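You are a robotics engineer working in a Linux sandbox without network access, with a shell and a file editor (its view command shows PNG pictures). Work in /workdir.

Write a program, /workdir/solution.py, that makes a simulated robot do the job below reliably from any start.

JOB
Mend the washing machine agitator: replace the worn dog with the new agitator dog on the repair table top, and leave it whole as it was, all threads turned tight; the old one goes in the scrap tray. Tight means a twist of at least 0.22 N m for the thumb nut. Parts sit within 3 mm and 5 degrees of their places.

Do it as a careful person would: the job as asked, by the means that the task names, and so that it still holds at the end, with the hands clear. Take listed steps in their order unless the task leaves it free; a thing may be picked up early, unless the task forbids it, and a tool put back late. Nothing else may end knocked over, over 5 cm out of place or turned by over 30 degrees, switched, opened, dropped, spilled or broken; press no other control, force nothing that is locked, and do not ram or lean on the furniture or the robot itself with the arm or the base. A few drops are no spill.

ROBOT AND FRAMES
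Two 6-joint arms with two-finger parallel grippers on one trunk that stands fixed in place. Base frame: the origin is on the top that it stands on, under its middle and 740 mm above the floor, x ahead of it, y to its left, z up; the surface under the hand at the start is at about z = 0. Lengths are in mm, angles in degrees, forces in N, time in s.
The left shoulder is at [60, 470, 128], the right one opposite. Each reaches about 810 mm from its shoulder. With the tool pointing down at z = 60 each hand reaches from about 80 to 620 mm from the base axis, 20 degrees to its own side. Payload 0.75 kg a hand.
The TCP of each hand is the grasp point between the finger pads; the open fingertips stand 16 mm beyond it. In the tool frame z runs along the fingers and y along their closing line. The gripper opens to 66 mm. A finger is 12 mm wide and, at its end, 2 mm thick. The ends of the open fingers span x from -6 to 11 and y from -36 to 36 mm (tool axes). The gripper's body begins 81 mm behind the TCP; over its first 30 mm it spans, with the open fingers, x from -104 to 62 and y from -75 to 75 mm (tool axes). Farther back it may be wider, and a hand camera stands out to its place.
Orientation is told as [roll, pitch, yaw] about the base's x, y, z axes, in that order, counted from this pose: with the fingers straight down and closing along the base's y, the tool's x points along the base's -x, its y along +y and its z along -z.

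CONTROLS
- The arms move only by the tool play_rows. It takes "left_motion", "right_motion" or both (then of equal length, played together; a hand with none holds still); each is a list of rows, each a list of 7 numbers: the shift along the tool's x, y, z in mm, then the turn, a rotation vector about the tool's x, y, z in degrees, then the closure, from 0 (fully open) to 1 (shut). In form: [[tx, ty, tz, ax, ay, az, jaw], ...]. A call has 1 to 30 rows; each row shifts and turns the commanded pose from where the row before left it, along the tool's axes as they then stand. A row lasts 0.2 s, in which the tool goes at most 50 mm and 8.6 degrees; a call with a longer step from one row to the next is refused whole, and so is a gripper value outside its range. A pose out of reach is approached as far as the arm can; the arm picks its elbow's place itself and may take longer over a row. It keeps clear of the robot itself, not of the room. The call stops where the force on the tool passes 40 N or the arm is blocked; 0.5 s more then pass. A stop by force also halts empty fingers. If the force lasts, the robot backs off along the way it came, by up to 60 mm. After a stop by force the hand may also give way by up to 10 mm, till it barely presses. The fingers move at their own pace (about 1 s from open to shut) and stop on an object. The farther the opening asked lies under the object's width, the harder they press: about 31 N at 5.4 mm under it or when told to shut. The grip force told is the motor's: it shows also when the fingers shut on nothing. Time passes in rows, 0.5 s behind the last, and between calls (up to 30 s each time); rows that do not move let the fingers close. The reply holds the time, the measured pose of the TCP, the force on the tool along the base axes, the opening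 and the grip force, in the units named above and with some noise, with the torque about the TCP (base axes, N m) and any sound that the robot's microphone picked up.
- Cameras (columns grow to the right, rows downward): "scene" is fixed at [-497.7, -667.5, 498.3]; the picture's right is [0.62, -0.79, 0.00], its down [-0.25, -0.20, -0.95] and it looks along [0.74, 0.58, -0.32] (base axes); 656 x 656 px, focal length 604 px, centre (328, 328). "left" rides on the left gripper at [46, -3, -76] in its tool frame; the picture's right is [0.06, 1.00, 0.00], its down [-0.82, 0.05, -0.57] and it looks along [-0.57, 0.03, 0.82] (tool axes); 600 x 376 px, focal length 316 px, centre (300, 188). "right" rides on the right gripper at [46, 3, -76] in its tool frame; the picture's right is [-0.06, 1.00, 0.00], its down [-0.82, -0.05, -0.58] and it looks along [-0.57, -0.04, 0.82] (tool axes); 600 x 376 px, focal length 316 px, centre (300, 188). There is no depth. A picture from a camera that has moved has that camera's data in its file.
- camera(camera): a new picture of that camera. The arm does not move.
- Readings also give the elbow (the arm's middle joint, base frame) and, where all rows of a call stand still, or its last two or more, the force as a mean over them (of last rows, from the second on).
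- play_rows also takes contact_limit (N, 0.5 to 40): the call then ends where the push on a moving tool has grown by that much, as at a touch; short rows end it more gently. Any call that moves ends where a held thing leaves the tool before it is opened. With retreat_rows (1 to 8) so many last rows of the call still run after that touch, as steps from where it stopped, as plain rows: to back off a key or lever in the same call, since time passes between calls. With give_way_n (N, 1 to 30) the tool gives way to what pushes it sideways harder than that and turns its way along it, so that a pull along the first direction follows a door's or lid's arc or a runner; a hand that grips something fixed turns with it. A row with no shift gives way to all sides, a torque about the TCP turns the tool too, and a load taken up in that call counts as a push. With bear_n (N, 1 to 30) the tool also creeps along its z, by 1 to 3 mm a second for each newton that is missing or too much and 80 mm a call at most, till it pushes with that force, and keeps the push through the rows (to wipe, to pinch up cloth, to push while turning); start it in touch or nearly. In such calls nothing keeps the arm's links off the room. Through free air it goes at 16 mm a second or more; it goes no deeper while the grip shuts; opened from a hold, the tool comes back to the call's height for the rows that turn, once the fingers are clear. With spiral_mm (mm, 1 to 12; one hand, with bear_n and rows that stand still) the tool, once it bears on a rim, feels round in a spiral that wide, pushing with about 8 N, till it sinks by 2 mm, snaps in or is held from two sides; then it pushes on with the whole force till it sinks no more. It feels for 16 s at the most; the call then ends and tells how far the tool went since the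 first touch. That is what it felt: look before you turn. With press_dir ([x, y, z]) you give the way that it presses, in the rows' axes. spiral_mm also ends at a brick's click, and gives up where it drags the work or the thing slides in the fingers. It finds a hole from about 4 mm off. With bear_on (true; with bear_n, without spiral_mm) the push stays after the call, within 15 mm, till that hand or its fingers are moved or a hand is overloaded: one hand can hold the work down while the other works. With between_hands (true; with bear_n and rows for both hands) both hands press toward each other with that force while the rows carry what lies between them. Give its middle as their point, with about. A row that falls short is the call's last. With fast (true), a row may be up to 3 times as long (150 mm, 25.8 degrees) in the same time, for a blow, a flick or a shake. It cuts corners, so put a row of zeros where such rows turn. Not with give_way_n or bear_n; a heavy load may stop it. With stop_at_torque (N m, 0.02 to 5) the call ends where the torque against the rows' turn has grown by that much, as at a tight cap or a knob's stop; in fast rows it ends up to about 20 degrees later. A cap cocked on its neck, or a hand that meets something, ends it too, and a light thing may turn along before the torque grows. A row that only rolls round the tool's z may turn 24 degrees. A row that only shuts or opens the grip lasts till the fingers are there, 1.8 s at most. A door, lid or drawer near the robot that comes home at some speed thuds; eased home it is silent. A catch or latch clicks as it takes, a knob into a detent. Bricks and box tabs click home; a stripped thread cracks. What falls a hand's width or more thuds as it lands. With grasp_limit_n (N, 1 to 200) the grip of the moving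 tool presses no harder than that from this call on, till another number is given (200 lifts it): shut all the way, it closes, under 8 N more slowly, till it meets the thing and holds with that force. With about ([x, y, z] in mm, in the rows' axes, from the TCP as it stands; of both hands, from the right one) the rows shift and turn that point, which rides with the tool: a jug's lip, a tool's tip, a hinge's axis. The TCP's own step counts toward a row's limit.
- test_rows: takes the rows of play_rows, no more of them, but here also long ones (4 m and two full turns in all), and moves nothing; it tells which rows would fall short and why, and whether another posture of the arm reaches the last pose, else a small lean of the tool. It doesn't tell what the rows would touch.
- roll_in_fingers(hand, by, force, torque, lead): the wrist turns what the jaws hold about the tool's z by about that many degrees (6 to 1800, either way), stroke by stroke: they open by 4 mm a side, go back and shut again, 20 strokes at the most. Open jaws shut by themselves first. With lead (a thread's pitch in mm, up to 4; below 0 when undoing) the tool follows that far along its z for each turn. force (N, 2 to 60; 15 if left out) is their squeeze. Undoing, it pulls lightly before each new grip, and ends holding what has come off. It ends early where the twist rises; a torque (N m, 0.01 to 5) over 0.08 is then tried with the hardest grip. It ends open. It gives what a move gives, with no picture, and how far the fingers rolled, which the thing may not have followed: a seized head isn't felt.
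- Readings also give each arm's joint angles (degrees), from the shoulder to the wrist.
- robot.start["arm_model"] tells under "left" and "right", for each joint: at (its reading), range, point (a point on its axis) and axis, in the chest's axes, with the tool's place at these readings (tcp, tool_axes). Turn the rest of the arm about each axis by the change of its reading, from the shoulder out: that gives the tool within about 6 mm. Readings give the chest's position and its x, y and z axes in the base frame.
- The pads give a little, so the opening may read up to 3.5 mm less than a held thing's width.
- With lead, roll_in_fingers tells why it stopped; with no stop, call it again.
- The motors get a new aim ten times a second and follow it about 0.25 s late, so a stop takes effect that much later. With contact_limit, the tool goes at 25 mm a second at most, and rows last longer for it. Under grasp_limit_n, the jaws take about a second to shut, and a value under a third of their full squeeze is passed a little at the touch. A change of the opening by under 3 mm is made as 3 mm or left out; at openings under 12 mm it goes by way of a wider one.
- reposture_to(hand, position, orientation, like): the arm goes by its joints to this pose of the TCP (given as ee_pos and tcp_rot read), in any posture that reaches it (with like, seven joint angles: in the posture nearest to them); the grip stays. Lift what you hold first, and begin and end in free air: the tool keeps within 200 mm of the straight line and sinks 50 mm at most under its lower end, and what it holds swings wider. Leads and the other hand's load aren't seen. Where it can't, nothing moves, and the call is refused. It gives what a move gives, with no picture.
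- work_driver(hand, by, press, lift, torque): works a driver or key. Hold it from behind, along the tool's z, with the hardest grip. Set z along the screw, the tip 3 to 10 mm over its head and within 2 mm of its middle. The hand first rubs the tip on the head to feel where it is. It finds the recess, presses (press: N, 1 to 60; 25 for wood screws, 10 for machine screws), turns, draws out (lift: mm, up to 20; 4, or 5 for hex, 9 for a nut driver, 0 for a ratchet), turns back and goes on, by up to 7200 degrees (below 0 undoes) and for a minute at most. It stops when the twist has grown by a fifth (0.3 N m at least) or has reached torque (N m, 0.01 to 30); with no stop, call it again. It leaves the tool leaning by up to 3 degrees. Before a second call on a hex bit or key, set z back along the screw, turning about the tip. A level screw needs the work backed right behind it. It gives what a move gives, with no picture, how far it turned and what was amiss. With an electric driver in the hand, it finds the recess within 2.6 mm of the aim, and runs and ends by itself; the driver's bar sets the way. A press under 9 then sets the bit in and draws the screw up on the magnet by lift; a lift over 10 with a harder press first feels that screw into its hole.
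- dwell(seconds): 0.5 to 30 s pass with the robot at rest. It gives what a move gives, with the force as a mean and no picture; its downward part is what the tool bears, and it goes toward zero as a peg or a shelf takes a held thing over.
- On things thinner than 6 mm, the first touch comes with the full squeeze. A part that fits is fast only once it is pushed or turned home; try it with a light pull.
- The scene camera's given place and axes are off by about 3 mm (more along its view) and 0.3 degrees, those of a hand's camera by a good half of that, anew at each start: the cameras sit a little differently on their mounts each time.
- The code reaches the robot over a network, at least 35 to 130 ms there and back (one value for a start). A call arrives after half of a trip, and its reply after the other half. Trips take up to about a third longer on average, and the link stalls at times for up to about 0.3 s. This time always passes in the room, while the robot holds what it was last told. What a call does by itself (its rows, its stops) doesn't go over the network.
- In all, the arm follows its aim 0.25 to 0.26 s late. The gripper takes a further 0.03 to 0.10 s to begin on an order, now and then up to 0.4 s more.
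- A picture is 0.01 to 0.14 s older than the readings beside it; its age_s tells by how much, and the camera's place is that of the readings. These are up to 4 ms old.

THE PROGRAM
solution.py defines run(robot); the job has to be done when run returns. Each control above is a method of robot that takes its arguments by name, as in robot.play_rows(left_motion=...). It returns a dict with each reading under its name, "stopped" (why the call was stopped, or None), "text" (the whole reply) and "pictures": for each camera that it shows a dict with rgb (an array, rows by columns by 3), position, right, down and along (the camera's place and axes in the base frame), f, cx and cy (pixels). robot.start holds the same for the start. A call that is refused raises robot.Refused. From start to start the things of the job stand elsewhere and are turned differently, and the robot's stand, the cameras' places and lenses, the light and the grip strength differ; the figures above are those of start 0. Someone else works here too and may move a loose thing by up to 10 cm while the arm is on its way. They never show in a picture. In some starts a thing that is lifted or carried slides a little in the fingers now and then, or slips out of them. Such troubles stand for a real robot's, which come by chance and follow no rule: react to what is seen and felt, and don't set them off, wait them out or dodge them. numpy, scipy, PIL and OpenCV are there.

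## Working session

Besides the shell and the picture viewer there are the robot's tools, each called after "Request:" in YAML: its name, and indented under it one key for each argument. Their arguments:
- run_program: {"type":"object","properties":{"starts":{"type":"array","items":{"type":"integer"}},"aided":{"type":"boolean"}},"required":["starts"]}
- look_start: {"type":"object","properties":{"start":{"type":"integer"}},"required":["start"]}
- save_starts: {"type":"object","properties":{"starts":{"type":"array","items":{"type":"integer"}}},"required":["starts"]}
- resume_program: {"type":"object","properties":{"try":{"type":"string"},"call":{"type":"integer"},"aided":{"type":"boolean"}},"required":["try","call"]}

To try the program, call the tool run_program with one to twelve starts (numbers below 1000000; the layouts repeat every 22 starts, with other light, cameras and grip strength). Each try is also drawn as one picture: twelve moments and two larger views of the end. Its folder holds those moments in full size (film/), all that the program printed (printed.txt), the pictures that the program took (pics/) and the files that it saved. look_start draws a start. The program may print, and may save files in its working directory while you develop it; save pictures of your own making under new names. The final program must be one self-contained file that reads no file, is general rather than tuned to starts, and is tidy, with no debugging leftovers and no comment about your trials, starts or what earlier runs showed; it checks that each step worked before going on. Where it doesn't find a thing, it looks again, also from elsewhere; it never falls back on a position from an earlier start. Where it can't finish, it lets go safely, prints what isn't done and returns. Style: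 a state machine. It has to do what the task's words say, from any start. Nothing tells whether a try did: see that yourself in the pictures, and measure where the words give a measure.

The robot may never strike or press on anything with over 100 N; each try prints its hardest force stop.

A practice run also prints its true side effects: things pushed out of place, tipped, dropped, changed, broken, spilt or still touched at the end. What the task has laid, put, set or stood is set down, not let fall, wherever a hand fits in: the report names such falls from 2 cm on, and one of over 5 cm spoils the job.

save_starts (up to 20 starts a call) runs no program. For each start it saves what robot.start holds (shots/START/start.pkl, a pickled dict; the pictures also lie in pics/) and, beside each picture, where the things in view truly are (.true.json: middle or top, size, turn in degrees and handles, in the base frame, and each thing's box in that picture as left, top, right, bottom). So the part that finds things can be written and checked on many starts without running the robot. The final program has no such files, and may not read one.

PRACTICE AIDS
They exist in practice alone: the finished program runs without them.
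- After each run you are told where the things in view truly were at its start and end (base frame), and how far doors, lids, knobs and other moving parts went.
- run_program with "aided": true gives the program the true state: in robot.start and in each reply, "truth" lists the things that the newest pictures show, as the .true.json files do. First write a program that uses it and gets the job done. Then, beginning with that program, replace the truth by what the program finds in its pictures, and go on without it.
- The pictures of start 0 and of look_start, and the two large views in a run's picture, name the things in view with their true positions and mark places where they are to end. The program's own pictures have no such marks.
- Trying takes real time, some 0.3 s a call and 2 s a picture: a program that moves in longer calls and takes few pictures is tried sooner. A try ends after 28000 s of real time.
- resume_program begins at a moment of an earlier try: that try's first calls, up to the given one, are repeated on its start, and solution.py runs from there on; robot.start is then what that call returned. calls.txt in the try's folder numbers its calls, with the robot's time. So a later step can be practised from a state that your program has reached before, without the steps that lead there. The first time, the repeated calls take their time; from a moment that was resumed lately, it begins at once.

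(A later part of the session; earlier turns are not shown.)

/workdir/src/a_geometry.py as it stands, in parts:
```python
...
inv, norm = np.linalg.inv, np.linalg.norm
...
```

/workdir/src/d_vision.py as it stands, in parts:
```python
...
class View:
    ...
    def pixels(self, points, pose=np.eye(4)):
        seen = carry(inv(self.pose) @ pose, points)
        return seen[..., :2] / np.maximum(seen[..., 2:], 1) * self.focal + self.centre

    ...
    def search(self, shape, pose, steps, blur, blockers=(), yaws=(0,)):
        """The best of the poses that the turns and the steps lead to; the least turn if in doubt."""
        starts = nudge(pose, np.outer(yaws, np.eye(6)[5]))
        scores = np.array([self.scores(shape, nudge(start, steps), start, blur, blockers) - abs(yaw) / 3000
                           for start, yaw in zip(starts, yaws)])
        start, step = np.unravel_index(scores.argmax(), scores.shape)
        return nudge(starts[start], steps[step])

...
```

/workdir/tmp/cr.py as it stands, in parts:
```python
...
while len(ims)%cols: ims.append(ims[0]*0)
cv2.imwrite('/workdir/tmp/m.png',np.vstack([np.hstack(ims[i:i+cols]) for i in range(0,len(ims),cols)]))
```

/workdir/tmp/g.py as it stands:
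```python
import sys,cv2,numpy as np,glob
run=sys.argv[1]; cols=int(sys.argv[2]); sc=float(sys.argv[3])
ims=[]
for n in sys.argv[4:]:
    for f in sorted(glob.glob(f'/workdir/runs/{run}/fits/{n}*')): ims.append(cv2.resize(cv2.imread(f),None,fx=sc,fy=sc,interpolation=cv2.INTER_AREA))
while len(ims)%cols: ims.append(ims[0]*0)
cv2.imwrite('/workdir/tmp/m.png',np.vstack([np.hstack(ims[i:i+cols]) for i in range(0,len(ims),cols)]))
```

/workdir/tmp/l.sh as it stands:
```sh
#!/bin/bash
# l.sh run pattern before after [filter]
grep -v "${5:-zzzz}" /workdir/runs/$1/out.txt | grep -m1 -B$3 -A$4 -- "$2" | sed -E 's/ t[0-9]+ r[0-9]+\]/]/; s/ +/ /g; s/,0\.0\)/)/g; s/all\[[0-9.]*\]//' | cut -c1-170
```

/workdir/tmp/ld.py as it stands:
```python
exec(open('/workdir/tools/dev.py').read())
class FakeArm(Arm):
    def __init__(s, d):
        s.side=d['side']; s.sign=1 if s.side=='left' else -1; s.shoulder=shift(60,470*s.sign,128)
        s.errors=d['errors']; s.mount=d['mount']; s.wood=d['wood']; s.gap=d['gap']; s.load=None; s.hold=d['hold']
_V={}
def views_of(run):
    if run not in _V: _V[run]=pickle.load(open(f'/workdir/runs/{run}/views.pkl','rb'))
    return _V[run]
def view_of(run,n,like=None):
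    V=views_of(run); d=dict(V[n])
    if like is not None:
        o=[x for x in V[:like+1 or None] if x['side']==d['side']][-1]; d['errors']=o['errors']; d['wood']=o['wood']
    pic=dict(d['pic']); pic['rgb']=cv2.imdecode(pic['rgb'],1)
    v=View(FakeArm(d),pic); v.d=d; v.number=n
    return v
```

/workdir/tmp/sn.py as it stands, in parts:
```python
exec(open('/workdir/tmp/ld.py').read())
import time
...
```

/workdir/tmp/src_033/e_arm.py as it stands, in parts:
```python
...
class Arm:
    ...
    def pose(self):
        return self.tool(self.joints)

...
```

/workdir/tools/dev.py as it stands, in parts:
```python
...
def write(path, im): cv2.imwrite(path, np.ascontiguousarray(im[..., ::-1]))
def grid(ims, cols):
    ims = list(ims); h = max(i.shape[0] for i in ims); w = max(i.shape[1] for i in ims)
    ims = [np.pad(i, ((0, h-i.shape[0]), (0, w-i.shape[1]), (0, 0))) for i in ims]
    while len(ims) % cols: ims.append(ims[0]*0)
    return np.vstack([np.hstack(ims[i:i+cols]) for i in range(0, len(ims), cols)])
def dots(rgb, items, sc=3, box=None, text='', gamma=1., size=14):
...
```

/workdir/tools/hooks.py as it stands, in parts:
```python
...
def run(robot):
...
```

```bash
cd /workdir; X="settle\|fly\|grip\|release\|lift\|pull"; for r in 20 13; do echo == $r; tmp/l.sh 034_start$r "DROP worn" 0 14 "$X"; done; echo == 6; tmp/l.sh 034_start6 "DROP new" 0 14 "$X";  echo == 12; tmp/l.sh 034_start12 "DROP sl" 0 14 "$X"
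```

```text
== 20
[323] DROP worn dog (104.0,101.6,42.3|-8.5,57.9)
[325] !! While trying to put the worn dog in the scrap tray: the worn dog has left the fingers.
[325] recover 
[327] locate worn dog
[329] sight worn dog (127.8,98.0,0.0|-8.6) 18.0 1.0 -> False (127.8,98.0,0.0|-8.6) T(186,92,0|-148,90) #64 e0.12 c-0.98 all[0.06, 0.08, 0.1, 0.09, 0.07, 0.09, 0.06, 0.12,
[331] sight worn dog (196.0,96.0,0.0|-8.6) 18.0 1.0 -> True (184.2,102.5,0.8|-55.8,88.1) T(186,92,0|-148,90) #65 e0.87 c0.61 all[0.46, 0.67, 0.39, 0.8, 0.56, 0.76, 0.81, 
[331] stand_up worn dog
[331] approach worn dog 
[331] !! While trying to put the worn dog in the scrap tray: no hand can bring the worn dog to its place.
[331] recover 
[332] locate agitator
[334] sight agitator (191.7,247.4,0.4|162.6) 67.0 1.0 -> True (191.1,249.4,0.5|163.0) T(189,246,0|-108,0) #66 e0.66 c0.64 
[334] stand_up agitator
[334] locate worn dog
[336] sight worn dog (184.2,102.5,0.8|-55.8,88.1) 18.0 1.0 -> True (184.9,102.1,2.5|-55.8,89.9) T(186,92,0|-148,90) #67 e0.89 c0.55 all[0.89, 0.71]
== 13
[319] DROP worn dog (179.4,-73.2,41.2|-14.1,57.8)
[321] !! While trying to put the worn dog in the scrap tray: the worn dog has left the fingers.
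[321] recover 
[323] locate worn dog
[326] sight worn dog (201.5,-78.9,0.0|-13.9) 18.0 1.0 -> False (201.5,-78.9,0.0|-13.9) T(265,-91,0|-10,90) #63 e0.44 c-0.81 all[0.08, 0.19, 0.28, 0.13, 0.1, 0.26, 0.27, 0
[328] sight worn dog (284.0,-96.0,0.0|-13.9) 18.0 1.0 -> True (290.8,-101.1,3.6|165.9,87.6) T(265,-91,0|-10,90) #64 e0.98 c0.19 all[0.57, 0.53, 0.96, 0.63, 0.59, 0.98, 0.
[328] stand_up worn dog
[328] approach worn dog 
[328] !! While trying to put the worn dog in the scrap tray: no hand can bring the worn dog to its place.
[328] recover 
[329] locate agitator
[332] sight agitator (175.4,-272.2,0.2|147.2) 67.0 1.0 -> True (174.8,-274.1,0.1|147.2) T(170,-271,0|-119,0) #65 e0.83 c0.81 
[332] stand_up agitator
[332] locate worn dog
[335] sight worn dog (290.8,-101.1,3.6|165.9,87.6) 18.0 1.0 -> True (291.5,-99.5,0.1|165.3,86.2) T(265,-91,0|-10,90) #66 e0.84 c0.47 all[0.84, 0.63]
== 6
[396] DROP new dog (132.4,-223.9,40.4|-8.4,57.9)
[398] !! While trying to set in the new dog: the new dog has left the fingers.
[398] recover 
[400] locate new dog
[402] sight new dog (156.2,-231.4,0.0|-8.6) 18.0 1.0 -> True (130.3,-222.4,2.2|-74.9,89.1) T(128,-214,0|24,90) #73 e0.98 c0.05 all[0.56, 0.42, 0.62, 0.52, 0.63, 0.68, 0.9
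[402] stand_up new dog
[402] approach new dog 
[402] !! While trying to set in the new dog: no hand can bring the new dog to its place.
[402] recover 
[403] locate agitator
[406] sight agitator (230.1,69.4,0.0|-179.4) 67.0 1.0 -> True (230.4,71.2,-0.1|-178.5) T(228,68,0|-86,0) #74 e0.73 c0.57 
[406] stand_up agitator
[406] locate new dog
[409] sight new dog (130.3,-222.4,2.2|-74.9,89.1) 18.0 1.0 -> True (128.8,-222.1,0.0|-75.7,88.5) T(128,-214,0|24,90) #75 e0.89 c0.65 all[0.89, 0.63, 0.86, 0.62]
[409] stand_up new dog
== 12
[285] DROP sleeve (459.4,-62.1,80.3|84.2,57.8)
[287] !! While trying to take off the sleeve: the sleeve has left the fingers.
[287] recover 
[288] locate sleeve
[290] sight sleeve (467.1,20.3,0.0|84.4) 43.0 1.0 -> False (467.1,20.3,0.0|84.4) T(460,-116,0|-11,0) #57 e0.65 c-0.15 all[0.13, 0.2, 0.47, 0.65, 0.21, 0.45, 0.49, 0.28, 0
[293] sight sleeve (622.0,-124.0,0.0|84.4) 43.0 1.0 -> True (669.4,-119.5,61.0|-89.2,89.8) T(460,-116,0|-11,0) #58 e0.84 c1.00 all[0.22, 0.48, 0.44, 0.61, 0.29, 0.42, 0.6
[293] stand_up sleeve
[293] approach sleeve 
[293] !! While trying to take off the sleeve: no hand can bring the sleeve to its place.
[293] recover 
[294] locate agitator
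[297] sight agitator (275.7,94.2,0.5|-0.0) 67.0 1.0 -> True (276.2,93.8,-0.5|-13.8) T(277,92,0|-105,0) #59 e0.78 c0.40 
[297] stand_up agitator
[297] locate sleeve
[300] sight sleeve (669.4,-119.5,61.0|-89.2,89.8) 43.0 1.0 -> True (713.4,-109.7,63.1|-78.9,89.9) T(460,-116,0|-11,0) #60 e0.97 c1.00 
```

```bash
cd /workdir; X="settle\|fly\|grip\|release\|lift\|pull"; for r in 9 3 19; do echo == $r; tmp/l.sh 034_start$r "DROP nut" 0 22 "$X"; done; tmp/l.sh 034_start3 "not under" 6 3 "$X"
```

```text
== 9
[232] DROP nut (34.7,-169.8,50.1|-45.5,57.7)
[234] !! While trying to unscrew the nut: the nut has left the fingers.
[234] recover 
[236] locate nut
[238] sight nut (46.0,-180.3,0.0|-45.6) 20.5 1.0 -> True (67.8,-160.4,21.8|148.8,88.8) T(56,-152,-5|59,90) #51 e0.67 c0.68 all[0.52, 0.46, 0.39, 0.5, 0.6, 0.67, 0.47, 0.5
[238] stand_up nut
[238] approach nut 
[241] sight nut (67.8,-160.4,21.8|148.8,88.8) 14.0 1.0 -> True (66.6,-159.2,20.5|149.8,86.1) T(56,-152,-5|59,90) #52 e0.58 c0.97 
[247] lower (61.6,-156.3,31.0|149.8,36.1) 7.0 -> 0.5 at (61.4,-156.4,31.5|149.6,36.3) F 2.2
[248] sight nut (66.6,-159.2,20.5|149.8,86.1) 14.0 0.0 -> True (65.7,-158.3,21.1|146.2,85.8) T(56,-152,-5|59,90) #53 e0.57 c0.62 
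[259] behold nut change [-1.96 0.15 1.68 0.22 -0.49 0.01] hold [8.85 0.15 7.21] (63.4,-158.3,55.6|146.2,86.1) T(56,-152,30|57,90) #54 e0.55 c0.54 
[259] set_down right (264.7,-463.5,21.8|88.8,88.8)
[262] behold nut change [-0.13 0.02 0.38 0.05 -0.06 0. ] hold [8.72 0.17 7.58] (261.8,-460.0,57.9|88.9,89.3) T(266,-450,35|-1,93) #55 e0.51 c0.11 
[273] lower (264.9,-461.4,18.2|88.9,38.3) 3.0 -> 10.6 at (265.8,-459.7,28.8|88.9,39.0) F 17.3
[277] sight nut (265.7,-461.7,17.4|88.7,89.5) 14.0 1.0 -> True (259.4,-468.1,20.3|90.6,84.8) T(263,-451,-8|0,90) #56 e0.68 c0.63 
[277] approach nut 
[281] sight nut (259.4,-468.1,20.3|90.6,84.8) 14.0 1.0 -> True (261.2,-463.7,17.0|90.5,83.5) T(263,-451,-8|0,90) #57 e0.56 c0.83 
[288] lower (261.0,-442.8,25.3|90.5,49.5) 7.0 -> 0.7 at (260.7,-443.2,26.0|90.9,49.6) F 2.6
[289] sight nut (261.2,-463.7,17.0|90.5,83.5) 14.0 0.0 -> True (260.4,-463.7,17.0|88.6,83.4) T(263,-451,-8|0,90) #58 e0.53 c0.93 
[297] behold nut change [-1.05 -0.23 0.6 -0.02 0.23 0. ] hold [ 5.86 -0.19 22.25] (258.5,-464.2,50.7|88.4,83.0) T(261,-452,27|-1,90) #59 e0.52 c0.79 
[297] set_down right (265.0,-450.0,0.0|60.0)
[300] behold nut change [-0.61 0.2 1.03 -0.04 -0.71 0. ] hold [ 5.25 0.01 23.29] (262.7,-448.0,34.2|59.6,0.8) T(265,-452,35|-75,173) #60 e0.57 c0.84 
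[301] >> right hand out of reach, approached as far as the arm can: row 1 (row 1: the arm would meet the robot's body; short by 9.0 mm and 0.0 degrees)
== 3
[212] DROP nut (440.8,92.1,48.6|92.6,57.4)
[214] !! While trying to unscrew the nut: the nut has left the fingers.
[214] recover 
[216] locate nut
[218] sight nut (438.4,107.3,0.0|92.4) 20.5 1.0 -> True (462.9,134.9,1.1|92.4) T(463,124,0|-25,180) #47 e0.78 c0.79 
[218] stand_up nut
[218] STATE NUT_OFF cpu 31 mem 371
[218] unscrew 
[218] STATE RETAINER_OFF cpu 31 mem 371
[218] take_off retainer
[218] approach retainer 
[221] sight agitator (200.5,193.0,0.4|-0.0) 14.0 1.0 -> True (201.2,193.1,-0.1|-0.0) T(200,186,0|-113,0) #48 e0.93 c0.55 
[228] lower (201.2,193.1,179.9|-60.0) 7.0 -> 1.5 at (200.0,194.9,181.3|-60.2) F 1.6
[229] sight agitator (201.2,193.1,-0.1|-0.0) 14.0 0.0 -> True (201.3,192.6,0.4|-0.0) T(200,186,0|-113,0) #49 e0.89 c0.45 
[239] behold retainer change [-0.24 0.14 -0.03 -0.04 0.01 0. ] hold [ 0.01 0.14 23.9 ] (202.1,193.8,221.2|-0.3,0.1) T(200,187,221|-113,0) #50 e0.89 c0.69 
[239] set_down left (515.0,225.0,0.0|-0.0)
[242] behold retainer change [-0.01 0.02 -0.01 -0.01 -0.01 -0. ] hold [-0. 0.15 23.9 ] (514.0,226.4,37.7|-0.0,0.3) T(514,216,39|-113,0) #51 e0.90 c0.67 
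[252] lower (514.9,224.9,8.9|-60.0,0.1) 3.0 -> 13.4 at (515.9,223.8,22.3|-60.3,0.6) F 10.2
[256] sight retainer (516.2,223.8,-1.6|-0.3) 14.0 1.0 -> True (515.4,224.2,-1.3|-0.3) T(515,214,0|-113,0) #52 e0.92 c0.75 
[256] STATE SLEEVE_OFF cpu 32 mem 371
[256] take_off sleeve
[256] approach sleeve 
[259] sight agitator (201.3,192.6,0.4|-0.0) 14.0 1.0 -> True (201.4,193.8,0.7|-0.0) T(200,186,0|-113,0) #53 e0.65 c0.38 
== 19
[214] DROP nut (317.4,-294.7,48.8|-98.9,57.9)
[216] !! While trying to unscrew the nut: the nut has left the fingers.
[216] recover 
[218] locate nut
[221] sight nut (314.8,-311.1,0.0|-98.8) 20.5 1.0 -> True (316.6,-311.9,2.6|-98.8) T(315,-311,0|-161,0) #47 e0.71 c0.88 all[0.71, 0.62, 0.41, 0.54, 0.45, 0.5, 0.49, 0.45,
[221] stand_up nut
[221] STATE NUT_OFF cpu 35 mem 472
[221] unscrew 
[221] STATE RETAINER_OFF cpu 35 mem 472
[221] take_off retainer
[221] approach retainer 
[221] !! While trying to take off the retainer: no hand can bring the retainer to its place.
[221] recover 
[222] locate agitator
[224] sight agitator (233.8,-127.9,-0.1|-0.0) 67.0 1.0 -> True (233.5,-126.0,-0.2|-0.0) T(230,-126,0|-93,0) #48 e0.91 c0.68 
[224] stand_up agitator
[224] STATE RETAINER_OFF cpu 35 mem 472
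[224] take_off retainer
[224] approach retainer 
[224] !! While trying to take off the retainer: no hand can bring the retainer to its place.
[224] recover 
[225] locate agitator
[227] sight agitator (233.5,-126.0,-0.2|-0.0) 67.0 1.0 -> True (233.4,-126.1,-0.2|-0.0) T(230,-126,0|-93,0) #49 e0.91 c0.76 
[603] sight nut (462.3,134.7,1.9|92.4) 14.0 0.0 -> True (462.3,134.6,-0.3|92.4) T(463,124,0|-25,180) #108 e0.59 c0.80 
[614] behold nut change [-0.9 0.06 0.06 -0.27 -0.2 0. ] hold [-1.14 0.06 20.14] (463.5,133.5,34.2|92.5,0.2) T(464,123,35|-25,180) #109 e0.67 c0.66 
[614] insert left nut 9.0
[617] behold nut change [ 0.33 -0.01 -0.22 -0.02 0.26 0. ] hold [-0.81 0.05 19.92] (201.3,193.6,220.7|156.5,0.2) T(201,188,220|39,180) #110 e0.73 c0.75 
[619] behold nut change [-0.51 -0.08 0.48 0.22 -0.86 0. ] hold [-1.32 -0.04 20.4 ] (202.5,193.0,211.2|156.8,0.9) T(202,187,211|39,179) #111 e0.69 c0.80 
[636] lower (200.4,192.6,195.4|36.6,0.8) 2.5 -> 1.2 at (199.0,192.1,196.6|36.4,1.2) F 7.5
[636] !! While trying to screw the nut tight: the agitator is not under the nut.
[636] recover 
[637] set_down left (215.0,375.0,0.0|-120.0)
[640] behold nut change [-0.48 -0.05 0.37 0.19 -0.71 0. ] hold [-1.8 -0.09 20.77] (217.7,375.2,35.3|-120.1,0.5) T(219,370,36|122,179) #112 e0.61 c0.65 
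```

```bash
cd /workdir; cat tmp/z2.py; cat > tmp/z3.py <<'EOF'
exec(open('/workdir/tmp/ld.py').read())
import sys
ims=[]
for a in sys.argv[1:]:
    run,n,name,*r=a.split(':'); v=view_of(run,int(n)); o=[o for k,o in v.d['truth'].items() if name in k][0]; b=np.array(o['box']); c=(b[:2]+b[2:])/2; h=max(b[2:]-b[:2])*0.75+4
    box=np.r_[c-h,c+h].astype(int); im=dots(v.rgb,[],4,box,'',0.8); im=cv2.resize(im,(330,330),interpolation=cv2.INTER_CUBIC); cv2.putText(im,f'{run[4:]} {n} t{o["tilt"]} y{o["yaw"]}',(4,16),0,.5,(0,255,0),1); ims.append(im)
write('/workdir/tmp/m.png',grid(ims,4))
EOF
python3 tmp/z3.py 034_start9:51:nut 034_start9:52:nut 034_start9:53:nut 034_start9:56:nut 034_start9:57:nut 034_start9:58:nut 034_start3:47:nut 034_start3:108:nut 034_start3:107:nut 034_start19:47:nut 034_start9:60:nut 034_start3:110:nut
```

```text
__name__='x'; exec(open('/workdir/tmp/t8.py').read())
import sys
# zoomed crops of sights: run:n:thing
ims=[]
for a in sys.argv[1:]:
    run,n,name=a.split(':'); v=view_of(run,int(n)); S,R,T=room_of(v); t=T[name]
    l=[l for l in open(f'/workdir/runs/{run}/out.txt') if f'#{n} ' in l and 'sight' in l][0]
    m=re.search(r'sight +([a-z ]+) \(([^,]*),([^,]*),([^|]*)\|([^,]*),[^)]*\) (\S+) ->',l); g=upright(*map(float,m.groups()[1:5]))
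    ok=S.sight(v,t,g,float(m[6])); pose=t.pose if ok else g
    c=v.pixels(t.shape.skin[:,:3].mean(0)[None],pose)[0]; box=[c[0]-50,c[1]-55,c[0]+50,c[1]+55]
    p=v.pixels(v.edges(t.shape,pose)[0],pose); print(a,ok,pose[:3,3],yaw_of(pose),v.eye(pose))
    ims+=[dots(v.rgb,[],4,box,a[4:],gamma=.6),dots(v.rgb,[(p,(255,0,255))],4,box,'',gamma=.6,size=18)]
write('tmp/m.png',grid(ims,4))Traceback (most recent call last):
  File "/workdir/tmp/z3.py", line 5, in <module>
    run,n,name,*r=a.split(':'); v=view_of(run,int(n)); o=[o for k,o in v.d['truth'].items() if name in k][0]; b=np.array(o['box']); c=(b[:2]+b[2:])/2; h=max(b[2:]-b[:2])*0.75+4
                                                                                                                         ~^^^^^^^
KeyError: 'box'
```

View /workdir/tmp/m.png

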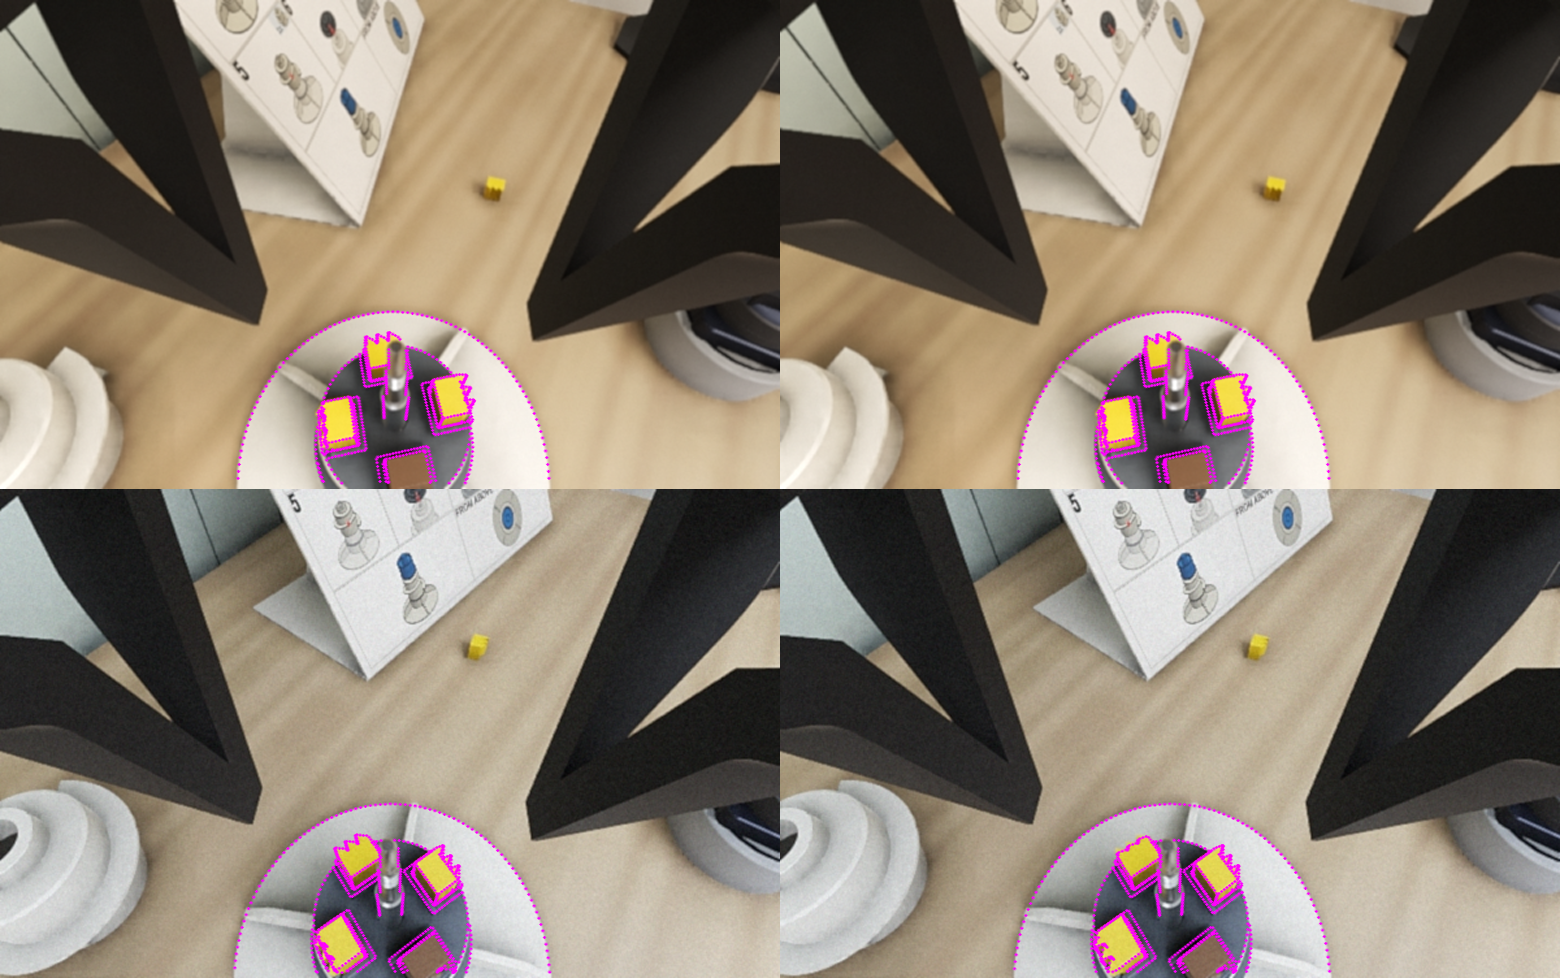

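```bash
cd /workdir; cat > tmp/z3.py <<'EOF'
exec(open('/workdir/tmp/ld.py').read())
import sys,re
ims=[]
for a in sys.argv[1:]:
    run,n,*r=a.split(':'); v=view_of(run,int(n)); size=float(r[0]) if r else 26
    l=[l for l in open(f'/workdir/runs/{run}/out.txt') if f'#{n} ' in l][-1]
    p=np.array([float(x) for x in re.findall(r'(?<!T)\(([-\d.]+),([-\d.]+),([-\d.]+)\|',l)[-1]]); t=re.search(r'T\((.*?)\)',l)
    if p[2]<10: p[2]=9
    c=v.pixels(p[None])[0]; h=size*v.focal/norm(v.pose[:3,3]-p)
    im=dots(v.rgb,[],4,np.r_[c-h,c+h].astype(int),'',0.8); im=cv2.resize(im,(330,330),interpolation=cv2.INTER_CUBIC); cv2.putText(im,f'{run[4:]} {n} {t and t[1]}',(4,16),0,.5,(0,255,0),1); ims.append(im)
write('/workdir/tmp/m.png',grid(ims,4))
EOF
python3 tmp/z3.py 034_start9:{51,52,53,56,57,58}:32 034_start3:{47,108,107} 034_start19:47 034_start9:60 034_start3:110
```

```text
(no output)
```

View /workdir/tmp/m.png

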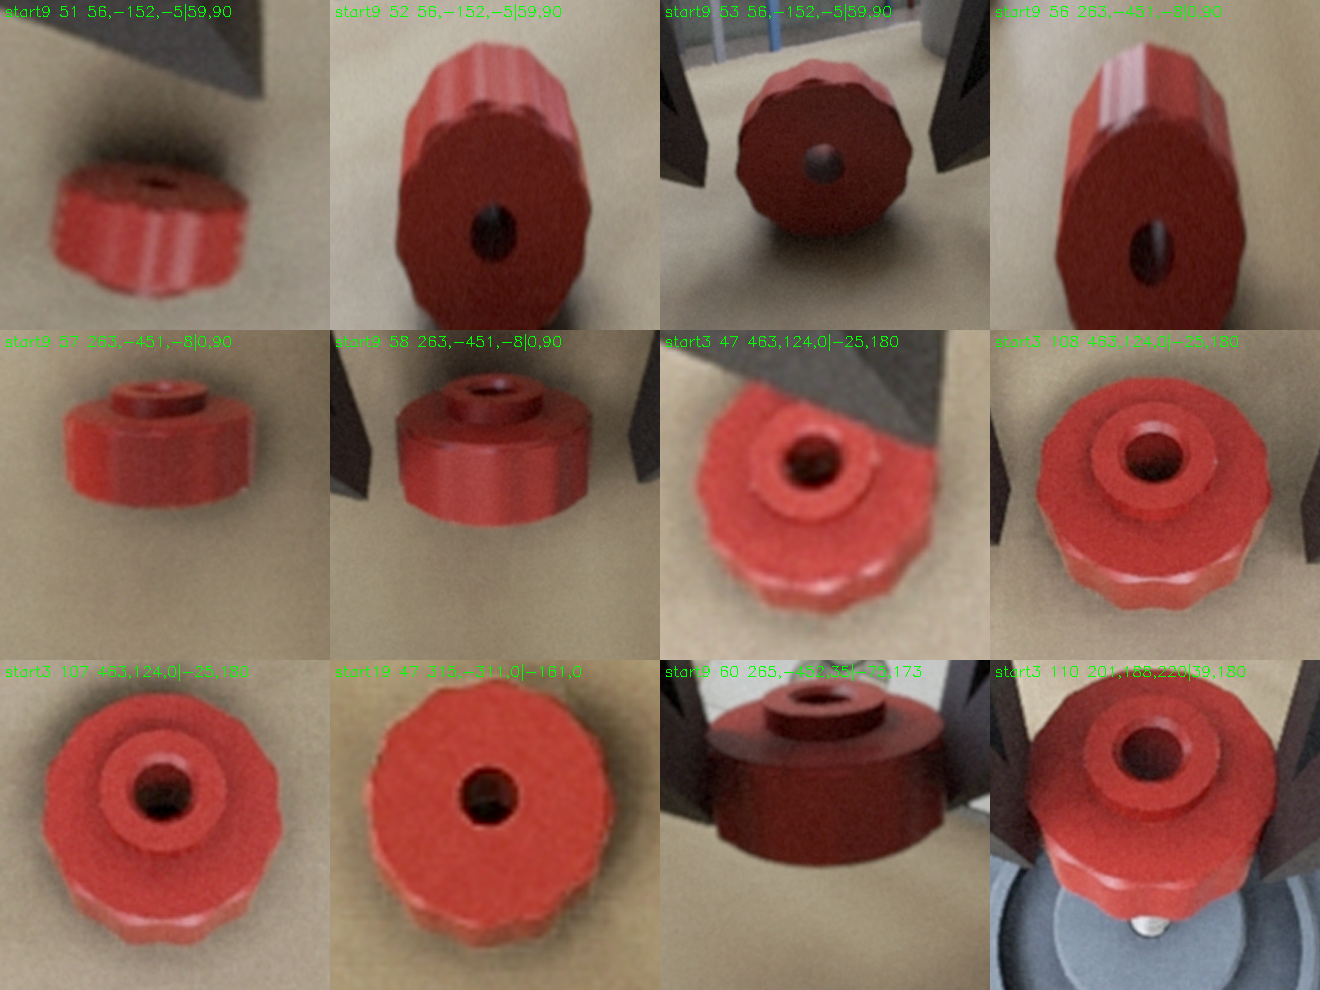

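```bash
cd /workdir; X="settle\|fly\|grip\|release\|lift\|pull\|lower\|STATE\|recover\|approach"; for r in 2 6; do echo == $r; tmp/l.sh 034_start$r "DROP sl" 0 11 "$X"; done; for r in 15 9 7 12; do echo == $r; tmp/l.sh 034_start$r "DROP cup" 0 15 "$X"; done
```

```text
== 2
[280] DROP sleeve (417.2,-223.0,72.6|140.3,57.4)
[282] !! While trying to take off the sleeve: the sleeve has left the fingers.
[283] locate sleeve
[285] sight sleeve (354.4,-169.7,0.0|140.4) 43.0 1.0 -> False (354.4,-169.7,0.0|140.4) T(440,-223,0|35,0) #57 e0.35 c0.43 all[0.25, 0.24, 0.3, 0.31, 0.35, 0.27, 0.29, 0.2
[287] sight sleeve (420.5,-232.5,0.0|140.4) 43.0 1.0 -> True (437.6,-229.9,-0.3|140.4) T(440,-223,0|35,0) #58 e0.72 c0.65 all[0.72, 0.5, 0.29, 0.23, 0.32, 0.45, 0.27, 0.3
[287] stand_up sleeve
[287] take_off sleeve
[287] scrap_dog 
[290] sight agitator (178.5,-263.6,0.9|0.0) 14.0 1.0 -> True (179.0,-264.9,1.0|-2.1) T(182,-261,0|-91,0) #59 e0.65 c0.30 
[290] sight agitator (179.0,-264.9,1.0|177.9) 6.0 -> True (179.1,-264.8,0.7|178.3) T(182,-261,0|-91,0) #59 e0.67 c0.55 
[293] sight agitator (179.1,-264.8,0.7|178.3) 14.0 1.0 -> True (179.4,-264.7,-0.1|178.5) T(182,-261,0|-91,0) #60 e0.63 c0.59 
[300] sight agitator (179.4,-264.7,-0.1|178.5) 14.0 0.0 -> True (179.4,-263.6,0.3|178.4) T(182,-261,0|-91,0) #61 e0.58 c0.30 
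== 6
[311] DROP sleeve (431.5,-33.6,69.9|76.3,57.2)
[313] !! While trying to take off the sleeve: the sleeve has left the fingers.
[314] locate sleeve
[316] sight sleeve (450.8,47.7,0.0|76.3) 43.0 1.0 -> True (429.0,21.4,70.7|-115.9,89.0) T(418,-47,0|-27,0) #57 e0.44 c0.47 all[0.24, 0.26, 0.27, 0.23, 0.22, 0.51, 0.44, 0
[316] stand_up sleeve
[321] sight sleeve (429.0,21.4,70.7|-115.9,89.0) 14.0 1.0 -> False (429.0,21.4,70.7|-115.9,89.0) T(418,-47,0|-27,0) #58 e0.24 c0.46 
[321] !! While trying to take off the sleeve: the sleeve is not where it was.
[322] locate sleeve
[326] sight sleeve (429.0,21.4,70.7|-115.9,89.0) 43.0 1.0 -> False (429.0,21.4,70.7|-115.9,89.0) T(418,-47,0|-27,0) #59 e0.37 c0.78 all[0.37, 0.32, 0.33, 0.26, 0.21, 0.36
[329] sight sleeve (405.0,-46.5,0.0|-115.9) 43.0 1.0 -> True (418.9,-45.9,-0.2|-115.9) T(418,-47,0|-27,0) #60 e0.76 c0.97 
[329] stand_up sleeve
[329] take_off sleeve
== 15
[75] DROP cup (94.5,-258.7,60.0|-36.1,57.8)
[77] !! While trying to take off the cup: the cup has left the fingers.
[78] locate cup
[80] sight cup (142.7,-294.3,0.0|-36.1) 33.0 1.0 -> True (78.6,-273.7,33.7|70.3,89.7) T(83,-248,0|-151,0) #26 e0.49 c0.39 all[0.43, 0.28, 0.49, 0.45, 0.31, 0.47, 0.26, 0.
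[80] stand_up cup
[80] !! While trying to take off the cup: no hand can bring the cup to its place.
[81] locate agitator
[83] sight agitator (216.1,-103.6,-0.2|-0.0) 67.0 1.0 -> True (216.3,-102.6,-0.9|-0.0) T(216,-103,0|-117,0) #27 e0.62 c0.71 
[83] stand_up agitator
[83] locate cup
[85] sight cup (78.6,-273.7,33.7|70.3,89.7) 33.0 1.0 -> False (78.6,-273.7,33.7|70.3,89.7) T(83,-248,0|-151,0) #28 e0.41 c0.58 all[0.37, 0.24, 0.25, 0.29, 0.33, 0.37, 0.4
[87] sight cup (76.5,-241.5,0.0|70.3) 33.0 1.0 -> True (83.2,-246.9,-0.9|70.3) T(83,-248,0|-151,0) #29 e0.93 c0.89 
[87] stand_up cup
[87] take_off cup
[87] slide_out 
[87] slide nut (256.4,-102.2,0.0|-0.0)
== 9
[76] DROP cup (294.2,95.5,60.8|-44.7,58.1)
[78] !! While trying to take off the cup: the cup has left the fingers.
[79] locate cup
[83] sight cup (335.7,52.3,0.0|-44.4) 33.0 1.0 -> True (289.6,122.8,38.4|-116.5,87.4) T(272,92,0|-95,0) #26 e0.46 c0.23 all[0.3, 0.44, 0.21, 0.27, 0.26, 0.25, 0.4, 0.46, 
[83] stand_up cup
[86] sight cup (289.6,122.8,38.4|-116.5,87.4) 14.0 1.0 -> False (289.6,122.8,38.4|-116.5,87.4) T(272,92,0|-95,0) #27 e0.37 c0.45 
[86] !! While trying to take off the cup: the cup is not where it was.
[88] locate cup
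[90] sight cup (289.6,122.8,38.4|-116.5,87.4) 33.0 1.0 -> True (296.4,118.0,27.0|-122.6,88.7) T(272,92,0|-95,0) #28 e0.44 c0.85 all[0.44, 0.29, 0.29, 0.33, 0.32, 0.42, 0.
[90] stand_up cup
[93] sight cup (296.4,118.0,27.0|-122.6,88.7) 14.0 1.0 -> False (296.4,118.0,27.0|-122.6,88.7) T(272,92,0|-95,0) #29 e0.24 c0.64 
[93] !! While trying to take off the cup: the cup is not where it was.
[96] locate cup
[98] sight cup (296.4,118.0,27.0|-122.6,88.7) 33.0 1.0 -> False (296.4,118.0,27.0|-122.6,88.7) T(272,92,0|-95,0) #30 e0.45 c0.69 all[0.39, 0.39, 0.31, 0.31, 0.32, 0.35, 0
[100] sight cup (276.0,94.5,0.0|-122.6) 33.0 1.0 -> True (276.7,92.1,-1.5|-122.6) T(272,92,0|-95,0) #31 e0.97 c0.79 
[100] stand_up cup
== 7
[75] DROP cup (477.7,372.6,59.2|-122.4,57.8)
[77] !! While trying to take off the cup: the cup has left the fingers.
[78] locate cup
[80] sight cup (447.0,321.7,0.0|-122.5) 33.0 1.0 -> True (402.0,393.8,38.9|-22.5,89.2) T(430,382,0|-105,0) #26 e0.42 c0.58 all[0.2, 0.31, 0.34, 0.3, 0.25, 0.25, 0.27, 0.3
[80] stand_up cup
[83] sight cup (402.0,393.8,38.9|-22.5,89.2) 14.0 1.0 -> False (402.0,393.8,38.9|-22.5,89.2) T(430,382,0|-105,0) #27 e0.31 c0.59 
[83] !! While trying to take off the cup: the cup is not where it was.
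[84] locate cup
[86] sight cup (402.0,393.8,38.9|-22.5,89.2) 33.0 1.0 -> False (402.0,393.8,38.9|-22.5,89.2) T(430,382,0|-105,0) #28 e0.39 c0.79 all[0.39, 0.39, 0.34, 0.29, 0.28, 0.33, 0
[88] sight cup (433.5,378.0,0.0|-22.5) 33.0 1.0 -> True (432.3,379.7,-0.8|-22.5) T(430,382,0|-105,0) #29 e0.95 c0.78 
[88] stand_up cup
[88] take_off cup
[88] slide_out 
[88] slide nut (205.5,242.4,0.0|-0.0)
[92] add -> True left (205.4,243.0,0.0|-0.0) T(203,244,0|-55,0) #30 e0.71 c0.74 all[0.65, 0.71] [ 0.22 0.06 0.09 -1.12 -0.75 -0.52 1.43 -0.25 0.11]
[94] add -> True left (205.3,242.6,0.0|-0.0) T(203,244,0|-55,0) #31 e0.69 c0.64 all[0.64, 0.69] [ 0.21 0.06 0.02 -1.11 -0.69 -0.61 1.33 -0.38 0.3 ]
== 12
[80] DROP cup (97.6,181.2,59.3|42.0,57.8)
[82] !! While trying to take off the cup: the cup has left the fingers.
[83] locate cup
[85] sight cup (143.5,223.5,0.0|42.0) 33.0 1.0 -> False (143.5,223.5,0.0|42.0) T(76,141,0|-63,0) #26 e0.32 c0.02 all[0.08, 0.29, 0.36, 0.04, 0.22, 0.2, 0.15, 0.22, 0.32]
[87] sight cup (76.5,136.5,0.0|42.0) 33.0 1.0 -> True (76.1,141.2,-0.9|42.0) T(76,141,0|-63,0) #27 e0.88 c0.76 
[87] stand_up cup
[87] take_off cup
[87] slide_out 
[87] slide nut (276.3,88.2,0.0|-0.0)
[90] sight agitator (195.6,8.6,0.5|0.0) 14.0 1.0 -> True (196.1,8.3,-0.9|0.0) T(195,7,0|-106,0) #28 e0.74 c0.23 
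[97] sight agitator (196.1,8.3,-0.9|0.0) 14.0 0.0 -> True (195.6,7.8,-0.9|0.0) T(195,7,0|-106,0) #29 e0.72 c0.26 
[106] sight agitator (279.8,89.1,-0.9|0.0) 14.0 1.0 -> True (280.4,88.8,-1.2|0.0) T(280,87,0|-106,0) #30 e0.72 c0.24 
[109] add -> True left (280.0,89.1,0.0|-0.0) T(280,87,0|-106,0) #31 e0.76 c0.68 all[0.76, 0.69] [ 0.06 -0.22 0.23 0.59 0.47 -0.38 0.51 0.34 -0.09]
[111] add -> True left (279.7,89.4,0.0|-0.0) T(280,87,0|-106,0) #32 e0.77 c0.57 all[0.7, 0.77] [ 0.03 -0.28 0.28 0.59 0.47 -0.39 0.54 0.39 -0.13]
[113] add -> True left (279.4,89.5,0.0|-0.0) T(280,87,0|-106,0) #33 e0.86 c0.52 all[0.86, 0.86] [ 0.01 -0.31 0.3 0.59 0.49 -0.4 0.52 0.36 -0.15]
[115] add -> True left (279.2,89.5,0.0|-0.0) T(280,87,0|-106,0) #34 e0.88 c0.54 all[0.88, 0.88] [-0.02 -0.32 0.3 0.59 0.52 -0.4 0.46 0.39 -0.23]
```

```bash
cd /workdir; cat tmp/cr.py; python3 tmp/g.py 034_start12 3 0.45 057 058 060
```

```text
import sys,cv2,numpy as np,glob
# crops around magenta overlay: args run:prefix ...
ims=[]
for a in sys.argv[2:]:
    run,n=a.split(':')
    for f in sorted(glob.glob(f'/workdir/runs/{run}/fits/{n}*')):
        im=cv2.imread(f); m=(im[...,0]>170)&(im[...,2]>170)&(im[...,1]<110)
        ys,xs=np.nonzero(m); cx,cy=(int(np.median(xs)),int(np.median(ys))) if len(xs) else (600,376)
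        h=150; pad=cv2.copyMakeBorder(im,h,h,h,h,0); c=pad[cy:cy+2*h,cx:cx+2*h].copy()
        cv2.putText(c,run[4:]+' '+f.split('/')[-1][:-4],(3,14),0,.45,(0,255,0),1); ims.append(c)
cols=int(sys.argv[1])
while len(ims)%cols: ims.append(ims[0]*0)
cv2.imwrite('/workdir/tmp/m.png',np.vstack([np.hstack(ims[i:i+cols]) for i in range(0,len(ims),cols)]))
```

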